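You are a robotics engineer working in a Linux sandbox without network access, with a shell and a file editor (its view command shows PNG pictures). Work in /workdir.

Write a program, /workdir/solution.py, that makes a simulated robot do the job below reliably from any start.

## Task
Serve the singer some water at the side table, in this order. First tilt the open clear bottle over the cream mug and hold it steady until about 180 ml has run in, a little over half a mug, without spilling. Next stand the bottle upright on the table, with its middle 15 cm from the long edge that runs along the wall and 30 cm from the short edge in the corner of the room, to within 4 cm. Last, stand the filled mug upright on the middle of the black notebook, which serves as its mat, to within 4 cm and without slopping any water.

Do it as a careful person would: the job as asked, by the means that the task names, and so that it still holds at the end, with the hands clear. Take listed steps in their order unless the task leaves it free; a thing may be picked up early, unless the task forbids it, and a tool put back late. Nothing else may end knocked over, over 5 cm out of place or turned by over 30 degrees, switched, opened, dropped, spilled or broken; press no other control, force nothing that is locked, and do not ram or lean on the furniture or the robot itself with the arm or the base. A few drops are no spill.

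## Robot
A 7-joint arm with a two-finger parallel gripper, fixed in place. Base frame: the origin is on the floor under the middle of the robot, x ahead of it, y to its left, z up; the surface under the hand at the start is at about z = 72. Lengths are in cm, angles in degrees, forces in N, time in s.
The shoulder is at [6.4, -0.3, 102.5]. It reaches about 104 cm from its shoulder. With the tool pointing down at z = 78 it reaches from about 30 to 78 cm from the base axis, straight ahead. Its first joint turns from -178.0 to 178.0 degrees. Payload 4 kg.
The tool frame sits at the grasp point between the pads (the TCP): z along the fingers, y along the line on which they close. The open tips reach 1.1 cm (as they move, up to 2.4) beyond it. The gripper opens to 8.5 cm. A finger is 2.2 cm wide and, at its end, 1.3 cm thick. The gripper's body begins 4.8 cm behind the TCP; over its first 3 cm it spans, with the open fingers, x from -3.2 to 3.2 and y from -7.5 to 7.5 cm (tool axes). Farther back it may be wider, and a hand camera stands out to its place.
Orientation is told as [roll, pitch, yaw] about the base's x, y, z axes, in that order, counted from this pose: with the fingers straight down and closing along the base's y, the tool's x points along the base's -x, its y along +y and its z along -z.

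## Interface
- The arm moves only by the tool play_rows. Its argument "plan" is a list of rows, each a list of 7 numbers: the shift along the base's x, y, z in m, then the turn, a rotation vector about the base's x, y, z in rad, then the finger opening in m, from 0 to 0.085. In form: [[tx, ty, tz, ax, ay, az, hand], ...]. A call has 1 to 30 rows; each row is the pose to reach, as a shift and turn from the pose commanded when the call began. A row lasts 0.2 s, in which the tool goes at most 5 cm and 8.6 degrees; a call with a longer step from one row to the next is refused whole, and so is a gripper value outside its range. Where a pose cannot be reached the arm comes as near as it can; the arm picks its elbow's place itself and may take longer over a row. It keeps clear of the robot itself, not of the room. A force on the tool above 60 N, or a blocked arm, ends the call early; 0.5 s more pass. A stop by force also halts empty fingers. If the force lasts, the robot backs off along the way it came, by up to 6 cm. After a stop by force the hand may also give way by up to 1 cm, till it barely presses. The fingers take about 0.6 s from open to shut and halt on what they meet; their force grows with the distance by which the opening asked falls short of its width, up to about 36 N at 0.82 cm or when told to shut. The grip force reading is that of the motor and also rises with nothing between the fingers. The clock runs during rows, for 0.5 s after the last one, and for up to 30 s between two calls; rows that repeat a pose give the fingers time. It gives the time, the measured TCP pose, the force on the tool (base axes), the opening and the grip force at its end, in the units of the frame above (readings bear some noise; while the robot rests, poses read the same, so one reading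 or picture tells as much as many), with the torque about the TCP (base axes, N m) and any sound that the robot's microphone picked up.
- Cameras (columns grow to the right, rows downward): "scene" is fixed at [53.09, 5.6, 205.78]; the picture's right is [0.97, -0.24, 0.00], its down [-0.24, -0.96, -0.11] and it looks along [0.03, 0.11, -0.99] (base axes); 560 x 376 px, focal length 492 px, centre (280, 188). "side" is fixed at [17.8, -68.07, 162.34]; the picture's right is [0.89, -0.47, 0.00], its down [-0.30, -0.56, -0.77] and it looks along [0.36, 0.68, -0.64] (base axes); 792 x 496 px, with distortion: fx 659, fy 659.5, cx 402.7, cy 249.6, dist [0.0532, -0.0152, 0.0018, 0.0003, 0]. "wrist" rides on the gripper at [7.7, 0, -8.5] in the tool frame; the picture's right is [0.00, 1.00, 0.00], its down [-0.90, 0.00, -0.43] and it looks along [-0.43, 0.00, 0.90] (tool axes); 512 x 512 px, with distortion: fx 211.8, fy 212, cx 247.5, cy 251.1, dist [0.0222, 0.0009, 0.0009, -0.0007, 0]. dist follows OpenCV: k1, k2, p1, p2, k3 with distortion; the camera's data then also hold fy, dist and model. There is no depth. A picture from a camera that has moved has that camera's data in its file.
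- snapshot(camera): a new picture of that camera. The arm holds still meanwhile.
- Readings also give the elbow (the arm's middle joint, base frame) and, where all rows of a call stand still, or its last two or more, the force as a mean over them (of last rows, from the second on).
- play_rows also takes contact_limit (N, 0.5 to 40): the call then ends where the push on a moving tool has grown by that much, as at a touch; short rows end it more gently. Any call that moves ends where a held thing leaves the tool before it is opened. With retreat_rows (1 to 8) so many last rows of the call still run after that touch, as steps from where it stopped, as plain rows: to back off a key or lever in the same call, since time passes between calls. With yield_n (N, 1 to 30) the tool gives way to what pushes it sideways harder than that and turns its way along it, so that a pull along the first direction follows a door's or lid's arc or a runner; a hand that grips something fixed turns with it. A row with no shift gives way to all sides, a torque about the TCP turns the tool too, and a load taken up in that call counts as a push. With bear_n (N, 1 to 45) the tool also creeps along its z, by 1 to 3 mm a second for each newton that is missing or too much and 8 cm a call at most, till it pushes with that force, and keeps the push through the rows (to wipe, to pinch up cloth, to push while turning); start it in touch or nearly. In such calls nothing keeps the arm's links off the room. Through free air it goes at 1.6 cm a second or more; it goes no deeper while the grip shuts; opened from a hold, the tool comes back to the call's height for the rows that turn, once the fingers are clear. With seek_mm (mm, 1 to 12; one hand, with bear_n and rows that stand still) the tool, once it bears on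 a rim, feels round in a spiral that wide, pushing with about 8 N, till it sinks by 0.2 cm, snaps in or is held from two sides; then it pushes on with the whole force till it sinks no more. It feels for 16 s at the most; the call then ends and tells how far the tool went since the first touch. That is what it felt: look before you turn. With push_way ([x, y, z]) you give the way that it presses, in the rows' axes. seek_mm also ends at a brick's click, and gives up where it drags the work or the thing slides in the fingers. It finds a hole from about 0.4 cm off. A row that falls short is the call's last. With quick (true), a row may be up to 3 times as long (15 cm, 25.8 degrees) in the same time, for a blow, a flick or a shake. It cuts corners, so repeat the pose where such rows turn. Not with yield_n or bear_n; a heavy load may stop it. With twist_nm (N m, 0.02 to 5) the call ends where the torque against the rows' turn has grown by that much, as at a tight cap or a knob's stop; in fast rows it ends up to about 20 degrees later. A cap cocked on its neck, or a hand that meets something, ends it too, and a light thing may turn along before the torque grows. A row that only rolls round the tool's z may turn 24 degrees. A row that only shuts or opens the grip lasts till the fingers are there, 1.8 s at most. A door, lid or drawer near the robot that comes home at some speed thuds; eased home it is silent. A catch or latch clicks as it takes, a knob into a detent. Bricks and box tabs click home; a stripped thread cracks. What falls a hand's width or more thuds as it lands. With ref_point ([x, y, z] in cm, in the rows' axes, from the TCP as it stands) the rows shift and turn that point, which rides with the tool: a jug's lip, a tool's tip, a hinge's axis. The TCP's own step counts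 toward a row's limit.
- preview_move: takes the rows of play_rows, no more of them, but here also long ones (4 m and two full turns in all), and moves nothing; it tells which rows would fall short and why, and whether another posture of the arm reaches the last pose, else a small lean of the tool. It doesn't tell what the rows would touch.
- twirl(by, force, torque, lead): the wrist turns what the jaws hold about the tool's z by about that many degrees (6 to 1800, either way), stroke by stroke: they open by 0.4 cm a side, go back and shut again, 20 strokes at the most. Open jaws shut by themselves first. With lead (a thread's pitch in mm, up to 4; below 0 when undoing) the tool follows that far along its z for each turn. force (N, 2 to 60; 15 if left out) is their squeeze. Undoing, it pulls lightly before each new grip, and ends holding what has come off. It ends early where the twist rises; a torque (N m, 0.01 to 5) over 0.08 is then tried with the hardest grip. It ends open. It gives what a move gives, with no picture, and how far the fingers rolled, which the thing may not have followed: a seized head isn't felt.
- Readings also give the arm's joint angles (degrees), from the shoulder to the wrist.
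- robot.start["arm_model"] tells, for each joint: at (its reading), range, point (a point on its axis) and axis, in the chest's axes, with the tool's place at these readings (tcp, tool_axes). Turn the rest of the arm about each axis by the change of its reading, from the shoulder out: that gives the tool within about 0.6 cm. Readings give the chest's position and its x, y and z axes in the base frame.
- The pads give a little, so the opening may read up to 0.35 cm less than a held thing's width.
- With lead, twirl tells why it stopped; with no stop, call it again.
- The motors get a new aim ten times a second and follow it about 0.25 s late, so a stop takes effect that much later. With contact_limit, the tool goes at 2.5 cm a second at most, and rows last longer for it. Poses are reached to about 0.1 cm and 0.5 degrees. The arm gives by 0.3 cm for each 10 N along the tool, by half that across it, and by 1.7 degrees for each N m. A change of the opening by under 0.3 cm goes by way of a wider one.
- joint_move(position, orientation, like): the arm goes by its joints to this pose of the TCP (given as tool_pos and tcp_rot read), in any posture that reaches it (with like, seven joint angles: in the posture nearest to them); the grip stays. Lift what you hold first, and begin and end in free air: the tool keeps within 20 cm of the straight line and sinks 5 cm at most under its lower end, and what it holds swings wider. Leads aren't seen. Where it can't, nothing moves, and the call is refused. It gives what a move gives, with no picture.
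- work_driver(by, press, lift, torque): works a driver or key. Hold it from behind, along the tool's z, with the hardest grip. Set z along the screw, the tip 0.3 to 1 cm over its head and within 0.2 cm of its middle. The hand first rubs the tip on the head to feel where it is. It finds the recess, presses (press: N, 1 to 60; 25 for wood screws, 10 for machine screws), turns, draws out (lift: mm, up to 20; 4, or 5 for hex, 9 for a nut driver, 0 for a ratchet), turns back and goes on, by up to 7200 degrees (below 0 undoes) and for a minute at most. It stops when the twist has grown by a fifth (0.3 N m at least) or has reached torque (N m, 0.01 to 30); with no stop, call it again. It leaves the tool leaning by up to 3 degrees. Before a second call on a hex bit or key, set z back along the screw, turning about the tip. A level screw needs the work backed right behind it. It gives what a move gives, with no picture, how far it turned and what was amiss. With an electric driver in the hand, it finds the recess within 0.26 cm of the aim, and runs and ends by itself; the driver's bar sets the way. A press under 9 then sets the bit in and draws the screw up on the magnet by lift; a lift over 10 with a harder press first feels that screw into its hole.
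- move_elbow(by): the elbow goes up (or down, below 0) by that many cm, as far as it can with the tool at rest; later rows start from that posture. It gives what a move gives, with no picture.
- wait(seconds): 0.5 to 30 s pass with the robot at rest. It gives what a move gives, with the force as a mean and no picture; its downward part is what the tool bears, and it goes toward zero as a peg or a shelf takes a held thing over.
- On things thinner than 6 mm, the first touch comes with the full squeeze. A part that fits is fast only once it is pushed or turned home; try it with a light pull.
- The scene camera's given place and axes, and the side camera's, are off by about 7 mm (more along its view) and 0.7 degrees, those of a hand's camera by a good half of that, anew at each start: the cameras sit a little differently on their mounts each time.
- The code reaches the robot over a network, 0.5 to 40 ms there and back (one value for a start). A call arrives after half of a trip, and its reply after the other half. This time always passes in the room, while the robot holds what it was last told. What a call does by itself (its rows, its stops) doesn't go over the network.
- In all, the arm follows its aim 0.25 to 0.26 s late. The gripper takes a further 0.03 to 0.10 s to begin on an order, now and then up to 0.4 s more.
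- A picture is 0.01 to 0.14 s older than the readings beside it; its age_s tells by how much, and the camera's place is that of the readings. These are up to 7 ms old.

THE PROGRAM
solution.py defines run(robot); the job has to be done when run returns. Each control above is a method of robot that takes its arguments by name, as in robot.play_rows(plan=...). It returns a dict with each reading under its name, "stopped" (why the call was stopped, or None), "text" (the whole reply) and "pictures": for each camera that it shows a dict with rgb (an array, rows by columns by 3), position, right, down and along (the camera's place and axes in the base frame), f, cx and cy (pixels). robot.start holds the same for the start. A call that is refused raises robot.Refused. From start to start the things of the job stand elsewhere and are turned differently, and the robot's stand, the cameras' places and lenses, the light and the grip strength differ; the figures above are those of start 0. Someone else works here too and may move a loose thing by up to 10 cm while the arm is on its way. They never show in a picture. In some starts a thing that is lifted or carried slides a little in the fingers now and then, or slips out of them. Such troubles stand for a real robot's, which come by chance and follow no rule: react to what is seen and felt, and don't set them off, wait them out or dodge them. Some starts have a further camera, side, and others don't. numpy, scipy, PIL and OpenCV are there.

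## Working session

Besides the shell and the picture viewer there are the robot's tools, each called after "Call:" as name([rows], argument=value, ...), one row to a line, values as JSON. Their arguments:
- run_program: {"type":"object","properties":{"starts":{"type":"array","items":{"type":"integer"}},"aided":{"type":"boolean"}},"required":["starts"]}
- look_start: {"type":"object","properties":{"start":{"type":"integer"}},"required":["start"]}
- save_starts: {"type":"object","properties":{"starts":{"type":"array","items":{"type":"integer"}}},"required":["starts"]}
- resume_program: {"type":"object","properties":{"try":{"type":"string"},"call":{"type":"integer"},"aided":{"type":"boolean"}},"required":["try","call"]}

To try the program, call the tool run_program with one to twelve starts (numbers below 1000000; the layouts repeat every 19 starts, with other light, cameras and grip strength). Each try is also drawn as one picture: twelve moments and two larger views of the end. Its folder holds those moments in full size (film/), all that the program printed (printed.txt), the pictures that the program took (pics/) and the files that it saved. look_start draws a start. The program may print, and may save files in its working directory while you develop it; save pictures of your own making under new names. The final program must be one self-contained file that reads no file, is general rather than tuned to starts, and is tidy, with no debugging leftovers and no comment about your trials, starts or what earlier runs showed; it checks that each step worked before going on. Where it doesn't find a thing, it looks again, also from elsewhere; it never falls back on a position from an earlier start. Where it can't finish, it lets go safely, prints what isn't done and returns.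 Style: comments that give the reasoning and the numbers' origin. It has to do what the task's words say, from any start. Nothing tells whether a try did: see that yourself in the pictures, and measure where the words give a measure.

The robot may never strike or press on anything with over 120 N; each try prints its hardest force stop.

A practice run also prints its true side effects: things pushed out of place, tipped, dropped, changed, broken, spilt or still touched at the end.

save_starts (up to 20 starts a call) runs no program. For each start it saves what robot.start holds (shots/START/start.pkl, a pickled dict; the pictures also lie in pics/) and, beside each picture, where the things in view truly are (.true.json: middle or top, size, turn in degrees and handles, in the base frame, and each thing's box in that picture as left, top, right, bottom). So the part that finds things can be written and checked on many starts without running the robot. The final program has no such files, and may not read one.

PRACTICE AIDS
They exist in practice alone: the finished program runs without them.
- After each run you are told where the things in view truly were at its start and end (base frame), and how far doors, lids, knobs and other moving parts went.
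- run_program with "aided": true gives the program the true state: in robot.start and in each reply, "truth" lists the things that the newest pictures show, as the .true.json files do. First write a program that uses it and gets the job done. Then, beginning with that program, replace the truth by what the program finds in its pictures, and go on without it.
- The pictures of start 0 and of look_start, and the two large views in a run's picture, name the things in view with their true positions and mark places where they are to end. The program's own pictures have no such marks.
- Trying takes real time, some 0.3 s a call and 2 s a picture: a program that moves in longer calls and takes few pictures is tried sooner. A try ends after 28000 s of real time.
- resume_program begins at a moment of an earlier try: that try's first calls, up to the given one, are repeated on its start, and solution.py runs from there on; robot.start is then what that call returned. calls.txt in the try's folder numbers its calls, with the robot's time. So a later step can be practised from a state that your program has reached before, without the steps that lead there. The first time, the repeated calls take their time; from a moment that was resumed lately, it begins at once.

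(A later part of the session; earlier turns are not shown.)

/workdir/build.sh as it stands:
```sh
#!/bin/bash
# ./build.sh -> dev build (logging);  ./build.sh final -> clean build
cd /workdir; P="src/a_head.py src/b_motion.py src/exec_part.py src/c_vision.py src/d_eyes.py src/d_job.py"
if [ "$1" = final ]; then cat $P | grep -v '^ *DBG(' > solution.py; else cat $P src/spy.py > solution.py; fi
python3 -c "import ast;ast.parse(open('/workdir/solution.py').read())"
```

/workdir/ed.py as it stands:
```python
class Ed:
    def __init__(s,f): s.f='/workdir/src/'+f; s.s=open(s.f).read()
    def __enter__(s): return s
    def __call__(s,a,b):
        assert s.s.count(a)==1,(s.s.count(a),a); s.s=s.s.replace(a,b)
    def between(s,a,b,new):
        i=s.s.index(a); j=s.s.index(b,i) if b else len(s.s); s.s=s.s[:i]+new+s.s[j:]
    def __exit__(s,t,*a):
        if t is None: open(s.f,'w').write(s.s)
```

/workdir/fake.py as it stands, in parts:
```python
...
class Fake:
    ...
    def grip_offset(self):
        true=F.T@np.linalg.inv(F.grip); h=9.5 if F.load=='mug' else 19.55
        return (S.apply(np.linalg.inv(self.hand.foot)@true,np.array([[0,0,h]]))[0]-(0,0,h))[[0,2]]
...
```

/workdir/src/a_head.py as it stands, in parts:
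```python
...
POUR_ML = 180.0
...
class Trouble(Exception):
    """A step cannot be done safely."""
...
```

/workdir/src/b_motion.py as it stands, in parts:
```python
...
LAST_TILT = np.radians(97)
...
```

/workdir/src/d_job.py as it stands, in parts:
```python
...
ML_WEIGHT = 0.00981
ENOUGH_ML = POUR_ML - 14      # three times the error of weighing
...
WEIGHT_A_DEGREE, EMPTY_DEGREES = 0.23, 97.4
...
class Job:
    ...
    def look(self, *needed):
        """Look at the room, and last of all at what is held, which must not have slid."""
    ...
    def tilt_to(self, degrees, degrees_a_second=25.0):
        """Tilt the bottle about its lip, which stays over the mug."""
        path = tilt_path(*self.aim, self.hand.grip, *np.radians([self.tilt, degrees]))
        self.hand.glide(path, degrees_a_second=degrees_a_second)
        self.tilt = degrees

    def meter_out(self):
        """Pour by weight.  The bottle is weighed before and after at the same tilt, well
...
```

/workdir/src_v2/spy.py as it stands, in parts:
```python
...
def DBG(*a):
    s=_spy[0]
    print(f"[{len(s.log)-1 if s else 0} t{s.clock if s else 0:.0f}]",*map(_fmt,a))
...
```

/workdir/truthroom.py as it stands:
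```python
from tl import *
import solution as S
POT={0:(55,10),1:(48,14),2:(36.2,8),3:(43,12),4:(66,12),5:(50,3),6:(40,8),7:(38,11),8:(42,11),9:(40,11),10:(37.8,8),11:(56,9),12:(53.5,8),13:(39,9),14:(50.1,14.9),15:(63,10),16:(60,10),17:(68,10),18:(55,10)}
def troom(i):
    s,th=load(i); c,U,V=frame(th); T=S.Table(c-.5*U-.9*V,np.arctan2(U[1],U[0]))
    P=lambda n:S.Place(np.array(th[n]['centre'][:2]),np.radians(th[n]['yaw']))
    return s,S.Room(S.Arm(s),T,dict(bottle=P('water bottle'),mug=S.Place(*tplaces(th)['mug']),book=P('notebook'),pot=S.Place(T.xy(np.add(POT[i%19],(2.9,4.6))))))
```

```bash
cd /workdir && export OMP_NUM_THREADS=1
cat > p4.py <<'E'
from ed import Ed
with Ed('d_job.py') as e:
    e.between('    def meter_out','    # ---- when a step','''    def meter_out(self):
        """Pour by weight.  The bottle is weighed before and after at the same tilt, well
        short of pouring, and long enough to tell its weight to 5 ml."""
        resting = EMPTY_DEGREES - self.hand.weight(2) / WEIGHT_A_DEGREE - 14
        for rounds in range(5):
            self.tilt_to(resting)
            weight = self.hand.weight(12)
            self.full_weight = self.full_weight or weight
            self.poured = (self.full_weight - weight) / ML_WEIGHT
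            DBG("poured", self.poured, weight)
            if self.poured > ENOUGH_ML:
                return
            if rounds < 4:
                self.let_run(weight, self.full_weight - POUR_ML * ML_WEIGHT)
        raise Trouble("too little water came out")

    def let_run(self, weight, wanted):
        """Tilt on in ever smaller steps, and hold each steady, till the bottle is this light."""
        if np.linalg.norm(self.look("mug").things["mug"].xy - self.aim[0]) > 1:
            raise Trouble("the mug is no longer under the bottle")
        # The last step and the dying flow together let out some 0.13 N more.
        stop = wanted + min(0.13, (weight - wanted) / 3)
        self.tilt_to(EMPTY_DEGREES - weight / WEIGHT_A_DEGREE - 2, 8)
        while True:
            weight = self.hand.weight(2 if weight - wanted > 0.9 else 5)
            DBG("tilt", self.tilt, weight)
            if weight < stop or self.tilt > np.degrees(LAST_TILT):
                return
            offset = self.eyes.grip_offset()
            if offset is not None and np.abs(offset).max() > 1.2:
                raise Trouble("the bottle has slid in the fingers")
            self.tilt_to(self.tilt + np.clip(0.45 * (weight - wanted) / WEIGHT_A_DEGREE, 0.3, 2))

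''')
E
python3 p4.py; ./build.sh; (python3 fake.py 19 26 > t1.txt & python3 fake.py 26 33 > t2.txt; wait); cat t1.txt t2.txt
```

```text
19   MOVE mug [47. 40.];  SLIP bottle 30;B: the bottle slid |   SLIP mug 56;Done: 168 ml poured, the bottle 0.0 cm and the mug 0.0 cm |  true 175 15 9 8 4 14 1 t233 cpu20
20   MOVE pot [48. 12.];  SLIP bottle 20;P: the bottle slid |   SLIP mug 28;M: the mug touch | Done: 171 ml poured, the bottle 0.0 cm and the mug 0.0 cm |  true 169 22 18 28 19 13 4 2 3 1 t297 cpu33
21   MOVE mug [16. 18.];  SLIP bottle 55;B: the bottle touch |   SLIP mug 37;M: the mug touch | Done: 168 ml poured, the bottle 2.0 cm and the mug 0.0 cm |  true 169 35 30 23 30 25 20 12 5 1 t299 cpu23
22   MOVE pot [47.  9.];  SLIP bottle 26;P: the bottle touch |   SLIP mug 13;M: the mug touch | Done: 168 ml poured, the bottle 0.0 cm and the mug 0.0 cm |  true 168 18 11 7 12 7 1 15 2 10 2 t276 cpu33
23   MOVE mug [59. 13.];  SLIP bottle 49;P: the bottle touch | M: no safe way was found | M: no safe way was found | M: no safe way was found | M: no safe way was found | M: no safe way was found | M: no safe way was found | Not done: M |  true 170 12 8 11 7 1 t249 cpu29
24   MOVE pot [59. 13.];  SLIP bottle 24;P: the bottle touch |   SLIP mug 25;M: the mug touch | Done: 171 ml poured, the bottle 0.0 cm and the mug 0.0 cm |  true 177 12 7 10 6 0 8 2 5 1 t348 cpu25
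25   MOVE bottle [29. 20.];  SLIP bottle 12;P: the bottle touch |   SLIP mug 1;M: the mug slid | Done: 174 ml poured, the bottle 0.0 cm and the mug 0.0 cm |  true 170 18 14 17 12 6 9 8 2 t254 cpu36
26   MOVE mug [ 7. 38.];  SLIP bottle 35;P: the bottle slid |   SLIP mug 15;M: the mug touch | Done: 176 ml poured, the bottle 0.8 cm and the mug 0.0 cm |  true 185 29 22 33 26 14 16 1 5 1 t322 cpu32
27   MOVE pot [55. 15.];  SLIP bottle 49;B: the bottle touch |   SLIP mug 20;M: the mug touch | Done: 174 ml poured, the bottle 0.0 cm and the mug 0.0 cm |  true 176 14 9 1 4 1 7 3 5 2 t273 cpu31
28   MOVE pot [38. 15.];P: no safe way was found | P: no safe way was found | P: no safe way was found | P: no safe way was found | P: no safe way was found | P: no safe way was found | Not done: P; B; M |  true 0  t66 cpu27
29   MOVE bottle [35. 31.];  SLIP bottle 4;P: the bottle touch | B: no safe way was found |   SLIP mug 31;M: the mug touch | Done: 172 ml poured, the bottle 0.7 cm and the mug 0.0 cm |  true 176 29 24 24 20 57 23 14 4 4 1 t352 cpu26
30   MOVE mug [44.  7.];  SLIP bottle 17;P: the bottle touch |   SLIP mug 26;M: the mug touch | Done: 177 ml poured, the bottle 0.0 cm and the mug 0.0 cm |  true 183 22 17 11 6 0 21 16 3 1 t320 cpu31
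31   MOVE book [97. 17.];  SLIP bottle 63;  SLIP mug 5;M: the mug touch | Done: 168 ml poured, the bottle 0.0 cm and the mug 0.0 cm |  true 165 15 10 1 23 2 18 2 t252 cpu19
32   MOVE mug [14. 18.];  SLIP bottle 12;P: the bottle touch |   SLIP mug 35;M: the mug touch | Done: 176 ml poured, the bottle 0.0 cm and the mug 0.0 cm |  true 171 33 28 30 26 19 9 3 4 1 t291 cpu30
/workdir/solution.py:1252: RuntimeWarning: invalid value encountered in arcsin
  DBG("held", hand.grip[:3, 3], np.degrees(np.arcsin(-hand.grip[2, 2])))
```

Call:
run_program(starts=[41,43,44,45,47,48,49,51], aided=true)

```text
start 41: the program ran to its end; ended at 315 s after 210 calls; force stops 0; side effects: none; picture: runs/013_start41/film.png
truly, at the start (base frame, cm): water bottle middle [35.3, 25.0, 82.6], turned 58.0 degrees; mug middle [24.9, 47.7, 76.7], turned -43.0 degrees; side table top top [62.6, 23.7, 72.0], turned 135.0 degrees; notebook middle [83.2, 6.5, 72.6], turned 119.0 degrees; pen pot middle [65.8, 41.7, 76.9], turned 135.0 degrees
truly, at the end (base frame, cm): water bottle middle [51.3, 51.2, 82.6], turned 2.0 degrees; mug middle [83.6, 5.5, 78.0], turned -44.0 degrees; side table top top [62.6, 23.7, 72.0], turned 135.0 degrees; notebook middle [83.2, 6.5, 72.6], turned 119.0 degrees; lid middle [77.4, 21.6, 72.6], turned 135.0 degrees; pen pot middle [65.8, 41.7, 76.9], turned 135.0 degrees
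While trying to stand the mug on the notebook: the mug slid down or met something
Done: 188 ml poured, the bottle 0.6 cm and the mug 0.7 cm from their places (1356s real, cpu 77) {'joint_move': 81, 'snapshot': 260, 'play_rows': 447, 'wait': 459}

start 43: the program ran to its end; ended at 260 s after 172 calls; force stops 0; side effects: none; picture: runs/013_start43/film.png
truly, at the start (base frame, cm): water bottle middle [46.9, -21.4, 82.6], turned 109.0 degrees; mug middle [44.3, 9.4, 76.7], turned -130.0 degrees; side table top top [51.0, -27.5, 72.0], turned 90.0 degrees; notebook middle [48.8, -57.4, 72.6], turned 83.0 degrees
truly, at the end (base frame, cm): water bottle middle [63.3, -1.2, 82.6], turned 142.0 degrees; mug middle [48.3, -58.4, 78.0], turned -99.0 degrees; side table top top [51.0, -27.5, 72.0], turned 90.0 degrees; notebook middle [48.8, -57.4, 72.6], turned 83.0 degrees; lid middle [68.5, -45.0, 72.6], turned 90.0 degrees; pen pot middle [74.5, -22.5, 76.9], turned 90.0 degrees
Done: 169 ml poured, the bottle 0.1 cm and the mug 0.7 cm from their places (1195s real, cpu 57) {'joint_move': 49, 'snapshot': 241, 'play_rows': 367, 'wait': 454}

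start 44: the program ran to its end; ended at 245 s after 163 calls; force stops 0; side effects: none; picture: runs/013_start44/film.png
truly, at the start (base frame, cm): water bottle middle [46.6, 44.1, 82.6], turned -50.0 degrees; mug middle [25.9, 50.4, 76.7], turned -60.0 degrees; side table top top [62.6, 23.7, 72.0], turned 135.0 degrees; notebook middle [63.5, 10.6, 72.6], turned 50.0 degrees
truly, at the end (base frame, cm): water bottle middle [51.8, 51.4, 82.6], turned -79.0 degrees; mug middle [62.9, 8.9, 78.0], turned -119.0 degrees; side table top top [62.6, 23.7, 72.0], turned 135.0 degrees; notebook middle [63.5, 10.6, 72.6], turned 50.0 degrees; lid middle [76.4, 22.6, 72.6], turned 135.0 degrees; pen pot middle [64.7, 42.8, 76.9], turned 135.0 degrees
Done: 186 ml poured, the bottle 0.2 cm and the mug 0.3 cm from their places (1215s real, cpu 58) {'joint_move': 46, 'snapshot': 223, 'play_rows': 383, 'wait': 486}

start 45: the program ran to its end; ended at 529 s after 262 calls; force stops 0; side effects: none; picture: runs/013_start45/film.png
truly, at the start (base frame, cm): water bottle middle [42.6, 17.0, 82.6], turned 14.0 degrees; mug middle [22.1, 40.5, 76.7], turned -23.0 degrees; side table top top [66.1, 20.2, 72.0], turned 135.0 degrees; notebook middle [71.2, -1.1, 72.6], turned 173.0 degrees
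truly, at the end (base frame, cm): water bottle middle [54.2, 48.7, 82.6], turned -37.0 degrees; mug middle [67.8, -0.9, 78.0], turned -108.0 degrees; side table top top [66.1, 20.2, 72.0], turned 135.0 degrees; notebook middle [71.2, -1.1, 72.6], turned 174.0 degrees
While trying to stand the mug on the notebook: the mug slid down or met something
While trying to find the things: not found standing on the table: mug
While trying to find the things: not found standing on the table: mug
While trying to find the things: not found standing on the table: mug
While trying to find the things: not found standing on the table: mug
While trying to find the things: not found standing on the table: mug
While trying to find the things: not found standing on the table: mug
Not done: find the things; stand the bottle on its spot; stand the mug on the notebook (1718s real, cpu 248) {'joint_move': 209, 'snapshot': 354, 'play_rows': 402, 'wait': 473}

start 47: the program ran to its end; ended at 450 s after 302 calls; force stops 0; side effects: none; picture: runs/013_start47/film.png
truly, at the start (base frame, cm): water bottle middle [56.5, 14.2, 82.6], turned -5.0 degrees; mug middle [39.5, 49.2, 76.7], turned -125.0 degrees; side table top top [62.6, 16.6, 72.0], turned 135.0 degrees; notebook middle [67.6, -8.1, 72.6], turned 18.0 degrees
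truly, at the end (base frame, cm): water bottle middle [51.8, 43.9, 82.6], turned 4.0 degrees; mug middle [68.3, -6.7, 78.0], turned 84.0 degrees; side table top top [62.6, 16.6, 72.0], turned 135.0 degrees; notebook middle [67.6, -8.1, 72.6], turned 18.0 degrees; lid middle [73.3, 18.7, 72.6], turned 135.0 degrees
While trying to pour 180 ml into the mug: the bottle slid down or met something
While trying to stand the mug on the notebook: the mug slid down or met something
While trying to stand the mug on the notebook: the mug slid down or met something
Done: 170 ml poured, the bottle 0.4 cm and the mug 0.5 cm from their places (1520s real, cpu 114) {'joint_move': 116, 'snapshot': 352, 'play_rows': 487, 'wait': 417}

start 48: the program ran to its end; ended at 276 s after 194 calls; force stops 0; side effects: none; picture: runs/013_start48/film.png
truly, at the start (base frame, cm): water bottle middle [54.1, -3.1, 82.6], turned 6.0 degrees; mug middle [40.0, 30.3, 76.7], turned 5.0 degrees; side table top top [51.0, -22.5, 72.0], turned 90.0 degrees; notebook middle [41.5, -37.2, 72.6], turned 138.0 degrees; pen pot middle [66.0, -5.3, 76.9], turned 90.0 degrees
truly, at the end (base frame, cm): water bottle middle [63.0, 6.2, 82.6], turned -13.0 degrees; mug middle [40.1, -38.4, 78.0], turned -124.0 degrees; side table top top [51.0, -22.5, 72.0], turned 90.0 degrees; notebook middle [41.5, -37.2, 72.6], turned 138.0 degrees; lid middle [60.0, -27.8, 72.6], turned 90.0 degrees; pen pot middle [66.0, -5.3, 76.9], turned 90.0 degrees
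Done: 182 ml poured, the bottle 1.7 cm and the mug 0.2 cm from their places (1279s real, cpu 61) {'joint_move': 50, 'snapshot': 266, 'play_rows': 405, 'wait': 464}

start 49: the program ran to its end; ended at 294 s after 199 calls; force stops 0; side effects: none; picture: runs/013_start49/film.png
truly, at the start (base frame, cm): water bottle middle [57.4, -35.7, 82.6], turned 91.0 degrees; mug middle [64.8, -17.0, 76.7], turned -10.0 degrees; side table top top [51.0, -32.5, 72.0], turned 90.0 degrees; notebook middle [36.2, -50.0, 72.6], turned 152.0 degrees; pen pot middle [66.0, -36.2, 76.9], turned 90.0 degrees
truly, at the end (base frame, cm): water bottle middle [63.8, -5.4, 82.6], turned 108.0 degrees; mug middle [36.4, -51.7, 78.0], turned -71.0 degrees; side table top top [51.0, -32.5, 72.0], turned 90.0 degrees; notebook middle [36.2, -50.0, 72.6], turned 152.0 degrees; lid middle [60.0, -58.7, 72.6], turned 90.0 degrees; pen pot middle [66.0, -36.2, 76.9], turned 90.0 degrees
While trying to stand the mug on the notebook: the mug slid down or met something
Done: 180 ml poured, the bottle 0.4 cm and the mug 0.2 cm from their places (1288s real, cpu 72) {'joint_move': 66, 'snapshot': 243, 'play_rows': 405, 'wait': 471}

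start 51: the program ran to its end; ended at 255 s after 177 calls; force stops 0; side effects: none; picture: runs/013_start51/film.png
truly, at the start (base frame, cm): water bottle middle [48.7, 17.9, 82.6], turned 118.0 degrees; mug middle [25.9, 54.2, 76.7], turned 171.0 degrees; side table top top [59.0, 20.2, 72.0], turned 135.0 degrees; notebook middle [67.2, -6.0, 72.6], turned -33.0 degrees; lid middle [68.7, 23.2, 72.6], turned 135.0 degrees
truly, at the end (base frame, cm): water bottle middle [46.6, 48.7, 82.6], turned 76.0 degrees; mug middle [67.8, -4.7, 78.0], turned 77.0 degrees; side table top top [59.0, 20.2, 72.0], turned 135.0 degrees; notebook middle [67.2, -6.0, 72.6], turned -33.0 degrees; lid middle [68.7, 23.2, 72.6], turned 135.0 degrees
Done: 189 ml poured, the bottle 1.7 cm and the mug 0.2 cm from their places (1162s real, cpu 53) {'joint_move': 42, 'snapshot': 243, 'play_rows': 393, 'wait': 398}
```

```bash
cd /workdir; wc -l src/*.py; cat build.sh
```

```text
  131 src/a_head.py
  514 src/b_motion.py
  371 src/c_vision.py
  121 src/d_eyes.py
  360 src/d_job.py
  116 src/exec_part.py
   33 src/spy.py
   35 src/x1.py
   10 src/x2.py
 1691 total
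#!/bin/bash
# ./build.sh -> dev build (logging);  ./build.sh final -> clean build
cd /workdir; P="src/a_head.py src/b_motion.py src/exec_part.py src/c_vision.py src/d_eyes.py src/d_job.py"
if [ "$1" = final ]; then cat $P | grep -v '^ *DBG(' > solution.py; else cat $P src/spy.py > solution.py; fi
python3 -c "import ast;ast.parse(open('/workdir/solution.py').read())"
```

```bash
cd /workdir; cat src/d_job.py
```

```text
# ------------------------------------------------------------------ the job
ML_WEIGHT = 0.00981
ENOUGH_ML = POUR_ML - 14      # three times the error of weighing
# Near level, each degree of tilt lets 0.23 N of water out of this bottle, and at
# 97.4 degrees that line comes to no weight at all.  Both were weighed in the hand.
WEIGHT_A_DEGREE, EMPTY_DEGREES = 0.23, 97.4
# Of the 4 cm allowed, this much may be used.  The rest is for the error of the pictures,
# and for the handle, by which the mug's middle may be taken to lie 1.9 cm off its axis.
NEAR_ENOUGH = {"bottle": 2.8, "mug": 2.0}
# Places over the table to look at: two that cover it, then others if something is missing.
SURVEY = [[(30, 18), (85, 18)], [(55, 30), (15, 30)], [(100, 35), (60, 12)]]


class Job:
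    def __init__(self, robot):
        self.robot, self.arm, self.hand = robot, Arm(robot.start), Hand(robot)
        self.eyes = Eyes(robot, self.arm, self.hand)
        self.surveyed = False
        self.handle = 0.0                    # its heading in the frame of the held mug
        self.way_out = []                    # poses that lead the open hand clear, last first
        self.aim, self.tilt = None, 0.0      # the pouring's place, heading and side; degrees
        self.full_weight, self.poured = None, 0.0

    @property
    def room(self):
        return Room(self.arm, self.eyes.table, dict(self.eyes.things))

    def goal(self, name):
        return self.eyes.table.xy(SPOT) if name == "bottle" else self.eyes.things["book"].xy

    def miss(self, name):
        """How far a thing stands from its goal."""
        if name not in self.eyes.things:
            return np.inf
        return np.linalg.norm(self.eyes.things[name].xy - self.goal(name))

    def steps_left(self):
        """What is still to do, in its order, by what has last been seen and weighed."""
        steps = [("find the things", self.survey, self.surveyed),
                 (f"pour {POUR_ML:.0f} ml into the mug", self.pour, self.poured > ENOUGH_ML),
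                 ("stand the bottle on its spot", lambda: self.stand("bottle"),
                  self.miss("bottle") < NEAR_ENOUGH["bottle"]),
                 ("stand the mug on the notebook", lambda: self.stand("mug"),
                  self.miss("mug") < NEAR_ENOUGH["mug"])]
        return [(text, step) for text, step, done in steps if not done]

    # ---- getting about with an empty hand
    def go(self, goal):
        """Take a posture, in hops so short that the robot's own way hardly differs from
        the one that has been checked.  A hop that it refuses is left out, or asked again."""
        way, cost = self.room.route(self.hand.q, goal)
        DBG("go", len(way), cost)
        if cost > UNSAFE / 2:
            raise Trouble("no safe way was found for the arm")
        for end in way:
            begin = self.hand.q
            hops = int(np.abs(end - begin).max() / np.radians(50)) + 1
            for q in np.linspace(begin, end, hops + 1)[1:]:
                try:
                    self.hand.take_posture(self.arm, q)
                except self.robot.Refused:
                    DBG("REFUSED", np.degrees(self.hand.q), np.degrees(q))
                    if np.allclose(q, end):
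                        self.hand.take_posture(self.arm, q)

    def survey(self):
        """Find the table and everything on it, from high above with the hand camera."""
        eyes, hand = self.eyes, self.hand
        first = eyes.table is None
        views = [eyes.view(camera, self.robot.start["pictures"][camera] if first else None)
                 for camera in (eyes.cameras if first else ["wrist"])]
        if first:
            eyes.table = find_table(views)
        eyes.things, views = {}, [view for view in views if view.camera == "wrist"]
        for targets in SURVEY:
            for xy in sorted(eyes.table.xy(targets), key=lambda xy: np.linalg.norm(xy - hand.tool[:2, 3])):
                self.go(plan_view(self.room, xy, 50, hand.q, heading(-eyes.table.axes[1])))
                views.append(eyes.view("wrist"))
            if not eyes.shift.any():
                eyes.calibrate_hand_camera(views)
                eyes.table = find_table(views, eyes.table)
            found = find_things(views[-4:], eyes.table)
            DBG("survey", found)
            missing = [name for name in found if found[name].belief < 0.38]
            if not missing:
                break
        if {"bottle", "mug", "book"} & set(missing):
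            raise Trouble("not found standing on the table: " + ", ".join(missing))
        eyes.things = {name: found[name].place for name in found if found[name].belief > 0.3}
        eyes.track("mug", views[-4:])
        for camera in set(eyes.cameras) - {"wrist", *eyes.corrections}:
            eyes.calibrate_fixed_camera(eyes.view(camera))
        self.surveyed = True

    # ---- picking up
    def pick_up(self, name, plan_the_rest):
        """Grasp a thing in a way that suits the steps to come, and lift it clear."""
        hand, eyes = self.hand, self.eyes
        for _ in range(5):
            room = self.room
            cleared = room.changed(**{name: None})
            plan = plan_the_rest(cleared, plan_grasp(room, name, hand.q),
                                 cleared.with_finger_room(self.goal(name)))
            choice = {key: value[0] for key, value in plan.choices.items()}
            DBG("plan", name, plan.cost, {k: v for k, v in choice.items() if np.ndim(v) == 0})
            grip, yaw = choice["grip"], choice["yaw"]
            if name == "bottle":
                # Its ring will be at the picture's very top, so the camera's true height counts.
                grip = shifted(grip, (0, 0, -grip[2, :3] @ eyes.shift))
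            self.go(choice["q_above"])
            if self.approach(name, yaw, grip, room):
                break
        else:
            raise Trouble(f"the {name} keeps being moved")
        hand.shut()
        if not hand.spans(name):
            raise Trouble(f"the fingers missed the {name}")

        level, place = self.room.level(name), eyes.things.pop(name)
        self.handle = (place.yaw or 0.0) - yaw
        # The pads have centred it between them.  How deep it sits there shows in a picture.
        hand.load, hand.grip = name, np.linalg.inv(upright(hand.tool[:2, 3], level, yaw)) @ hand.tool
        offset = eyes.grip_offset()
        if offset is not None and abs(offset[1]) < 0.6:
            hand.grip = shifted(hand.grip, (-offset[0], 0, 0))
        hand.first_grip = hand.grip
        hand.move_to(shifted(hand.tool, (0, 0, TABLE_Z + CLEAR - level)))
        if hand.weight(1) < 0.7:
            raise Trouble(f"the {name} did not come up")

    def approach(self, name, yaw, grip, planned):
        """Go in by stages, with a look before each.  If something has been moved since
        the plan was made, back out and give False."""
        hand, eyes = self.hand, self.eyes
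        for stage in range(3):
            # At the entry, much of the thing is out of the picture or behind the fingers.
            if not eyes.update(name, cameras=["wrist"] if stage else None) and stage < 2:
                raise Trouble(f"the {name} cannot be seen")
            room = self.room
            if room.differs_from(planned):
                self.withdraw()
                return False
            grasp = upright(room.things[name].xy, room.level(name), yaw) @ grip
            above, near, entry = way_in(name, grasp)
            self.way_out.append((above, near, entry)[stage])
            # The bottle would tip at a push of 1 N.  The mug only just fits between the pads,
            # which may nudge it into line.
            if stage == 0:
                hand.move_to(near)
            elif hand.feel_toward((entry, grasp)[stage - 1], force=1.0 if name == "bottle" else 4.0):
                raise Trouble(f"the hand touched something on its way to the {name}")
        return True

    def withdraw(self):
        """Draw the open hand back from whatever is between the fingers, and up."""
        while self.way_out:
            self.hand.move_to(self.way_out.pop())

    # ---- carrying
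    def held_plans(self):
        choices = dict(foot=self.hand.foot, grip=self.hand.grip, handle=np.array(self.handle))
        return Plans(self.hand.q[None], np.zeros(1), {k: v[None] for k, v in choices.items()})

    def look(self, *needed):
        """Look at the room, and last of all at what is held, which must not have slid."""
        if not self.eyes.update(*needed):
            raise Trouble(f"the {needed[0]} cannot be seen")
        self.eyes.check_grip()
        if self.hand.slide > 1.2:
            raise Trouble(f"the {self.hand.load} has slid in the fingers")
        return self.room

    def bring(self, plan_in, *needed):
        """Carry the held thing to the place that plan_in(room) gives with its plan, and
        plan anew whenever something has been moved.  Gives the plan's choices."""
        room = self.look()
        for _ in range(5):
            plan, xy = plan_in(room)
            DBG("carry", plan.cost, {k: v for k, v in plan.choices.items() if np.ndim(v) == 1})
            if self.carry_out(plan, xy, room) and not self.look(*needed).differs_from(room):
                return {key: value[0] for key, value in plan.choices.items()}
            room = self.room
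        raise Trouble("things keep being moved")

    def carry_out(self, plan, xy, planned):
        """Go by feel, and look every 10 cm, so that a thing that slides down is not dragged
        over the table.  Tells whether the room stayed as planned."""
        hand = self.hand
        up, over, down = carry(hand.load, plan, xy, TABLE_Z + CLEAR)
        to_foot = np.linalg.inv(plan.choices["grip"][0])
        hand.glide(up.path)
        for piece in pieces(over.path, 10) + pieces(down.path, 10):
            if self.look().differs_from(planned):
                return False
            if hand.feel_along(lambda s: piece(s) @ to_foot @ hand.grip):
                raise Trouble(f"the {hand.load} slid down or met something")
        return True

    def lower_and_let_go(self):
        """Lower the held thing upright till it touches, and only then open the fingers."""
        hand, name = self.hand, self.hand.load
        xy, top, yaw = hand.foot[:2, 3], hand.foot[2, 3], heading(hand.foot[:2, 0])
        level = standing_height(xy, self.eyes.things["book"])
        # Rows of 0.12 cm: the stop comes 0.25 s late, which then presses with under 10 N.
        begin, end = upright(xy, [top, min(top, level) - 2], yaw) @ hand.grip
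        touched = hand.feel_along(straight(begin, end), force=2.5, step=0.12)
        DBG("touch", touched, hand.foot[2, 3] - level, hand.state["force"])
        if not touched:
            raise Trouble(f"the {name} met nothing to stand on")
        self.eyes.things[name] = Place(xy, yaw + self.handle if name == "mug" else None)
        hand.open()
        self.way_out = list(way_in(name, hand.tool))
        self.withdraw()

    def stand(self, name):
        """Stand the bottle or the mug on its goal, and see where it has come to stand."""
        def plan_in(room):
            xy = room.with_finger_room(self.goal(name))
            return plan_set_down(room, name, self.held_plans(), xy), xy

        if self.hand.load != name:
            self.pick_up(name, lambda room, plans, xy: plan_set_down(room, name, plans, xy))
        self.bring(plan_in, *(["book"] if name == "mug" else []))
        self.lower_and_let_go()
        if not self.eyes.update(name):
            raise Trouble(f"the {name} cannot be seen")

    # ---- pouring
    def pour(self):
        def plan_in(room):
            plan = plan_bottle(room, self.held_plans(), room.with_finger_room(self.goal("bottle")))
            return plan, plan.choices["beside"][0, :2, 3]

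        if self.hand.load != "bottle":
            self.pick_up("bottle", plan_bottle)
        choice = self.bring(plan_in, "mug")
        self.aim = self.eyes.things["mug"].xy, choice["end_yaw"], choice["side"]
        self.meter_out()
        self.tilt_to(0)

    def tilt_to(self, degrees, degrees_a_second=25.0):
        """Tilt the bottle about its lip, which stays over the mug."""
        path = tilt_path(*self.aim, self.hand.grip, *np.radians([self.tilt, degrees]))
        self.hand.glide(path, degrees_a_second=degrees_a_second)
        self.tilt = degrees

    def meter_out(self):
        """Pour by weight.  The bottle is weighed before and after at the same tilt, well
        short of pouring, and long enough to tell its weight to 5 ml."""
        resting = EMPTY_DEGREES - self.hand.weight(2) / WEIGHT_A_DEGREE - 14
        for rounds in range(5):
            self.tilt_to(resting)
            weight = self.hand.weight(12)
            self.full_weight = self.full_weight or weight
            self.poured = (self.full_weight - weight) / ML_WEIGHT
            DBG("poured", self.poured, weight)
            if self.poured > ENOUGH_ML:
                return
            if rounds < 4:
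                self.let_run(weight, self.full_weight - POUR_ML * ML_WEIGHT)
        raise Trouble("too little water came out")

    def let_run(self, weight, wanted):
        """Tilt on in ever smaller steps, and hold each steady, till the bottle is this light."""
        if np.linalg.norm(self.look("mug").things["mug"].xy - self.aim[0]) > 1:
            raise Trouble("the mug is no longer under the bottle")
        # The last step and the dying flow together let out some 0.13 N more.
        stop = wanted + min(0.13, (weight - wanted) / 3)
        self.tilt_to(EMPTY_DEGREES - weight / WEIGHT_A_DEGREE - 2, 8)
        while True:
            weight = self.hand.weight(2 if weight - wanted > 0.9 else 5)
            DBG("tilt", self.tilt, weight)
            if weight < stop or self.tilt > np.degrees(LAST_TILT):
                return
            offset = self.eyes.grip_offset()
            if offset is not None and np.abs(offset).max() > 1.2:
                raise Trouble("the bottle has slid in the fingers")
            self.tilt_to(self.tilt + np.clip(0.45 * (weight - wanted) / WEIGHT_A_DEGREE, 0.3, 2))

    # ---- when a step has gone wrong
    def nearest_free_place(self, room):
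        """A plan to stand the held thing where it is, or else as near as can be."""
        name, here = self.hand.load, self.hand.foot[:2, 3]
        steps = np.arange(-20, 21.0, 2)
        xy = here + np.array(sorted(grid(steps, steps), key=np.linalg.norm))
        for spot in xy[room.is_free(name, xy)][:60:6]:
            try:
                return plan_set_down(room, name, self.held_plans(), spot), spot
            except Trouble:
                continue
        raise Trouble("no free place was found")

    def let_go_safely(self):
        """Stand whatever is still held on a free place, and clear the hand."""
        hand = self.hand
        self.surveyed = False
        if hand.load and self.tilt:
            self.tilt_to(self.tilt - 12)      # that stops the flow
            self.eyes.check_grip()
            self.tilt_to(0)
        self.tilt = 0.0
        if hand.load:
            self.find_room_to_let_go()
        if hand.load:
            self.lower_and_let_go()
        elif hand.opening < OPEN:
            self.way_out = list(way_in("mug", hand.tool))
            hand.open()
        self.withdraw()

    def find_room_to_let_go(self):
        """Take the held thing, as it now sits in the fingers, to where it can be let go."""
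        hand = self.hand
        for _ in range(3):
            try:
                self.eyes.check_grip()
                hand.first_grip = hand.grip
                if not self.can_let_go_here():
                    self.bring(self.nearest_free_place)
                return
            except Trouble as trouble:
                print(f"While finding room to let go: {trouble}")
                if not hand.load:
                    return

    def can_let_go_here(self):
        hand, room = self.hand, self.room
        name, xy = hand.load, hand.foot[:2, 3]
        after = room.changed(**{name: Place(xy)})
        grasp = upright(xy[None], after.level(name), heading(hand.foot[:2, 0])) @ hand.grip
        return (room.is_free(name, xy[None])[0]
                and after.follow(hand.q[None], leave_legs(name, grasp))[1][0] < 20)


def run(robot):
    job, tries = Job(robot), Counter()
    while job.steps_left():
        text, step = job.steps_left()[0]
        # Every setback leads to a new survey, so only its failures count against that.
        tries[text] += 1
        if tries[text] > 6:
            break
        try:
            step()
            if step == job.survey:
                del tries[text]
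        except (Trouble, robot.Refused) as trouble:
            print(f"While trying to {text}: {trouble}")
            try:
                job.let_go_safely()
            except (Trouble, robot.Refused) as more:
                print(f"While letting go: {more}")
                break
    if job.steps_left():
        print("Not done: " + "; ".join(text for text, _ in job.steps_left()))
    else:
        print(f"Done: {job.poured:.0f} ml poured, the bottle {job.miss('bottle'):.1f} cm "
              f"and the mug {job.miss('mug'):.1f} cm from their places")
```

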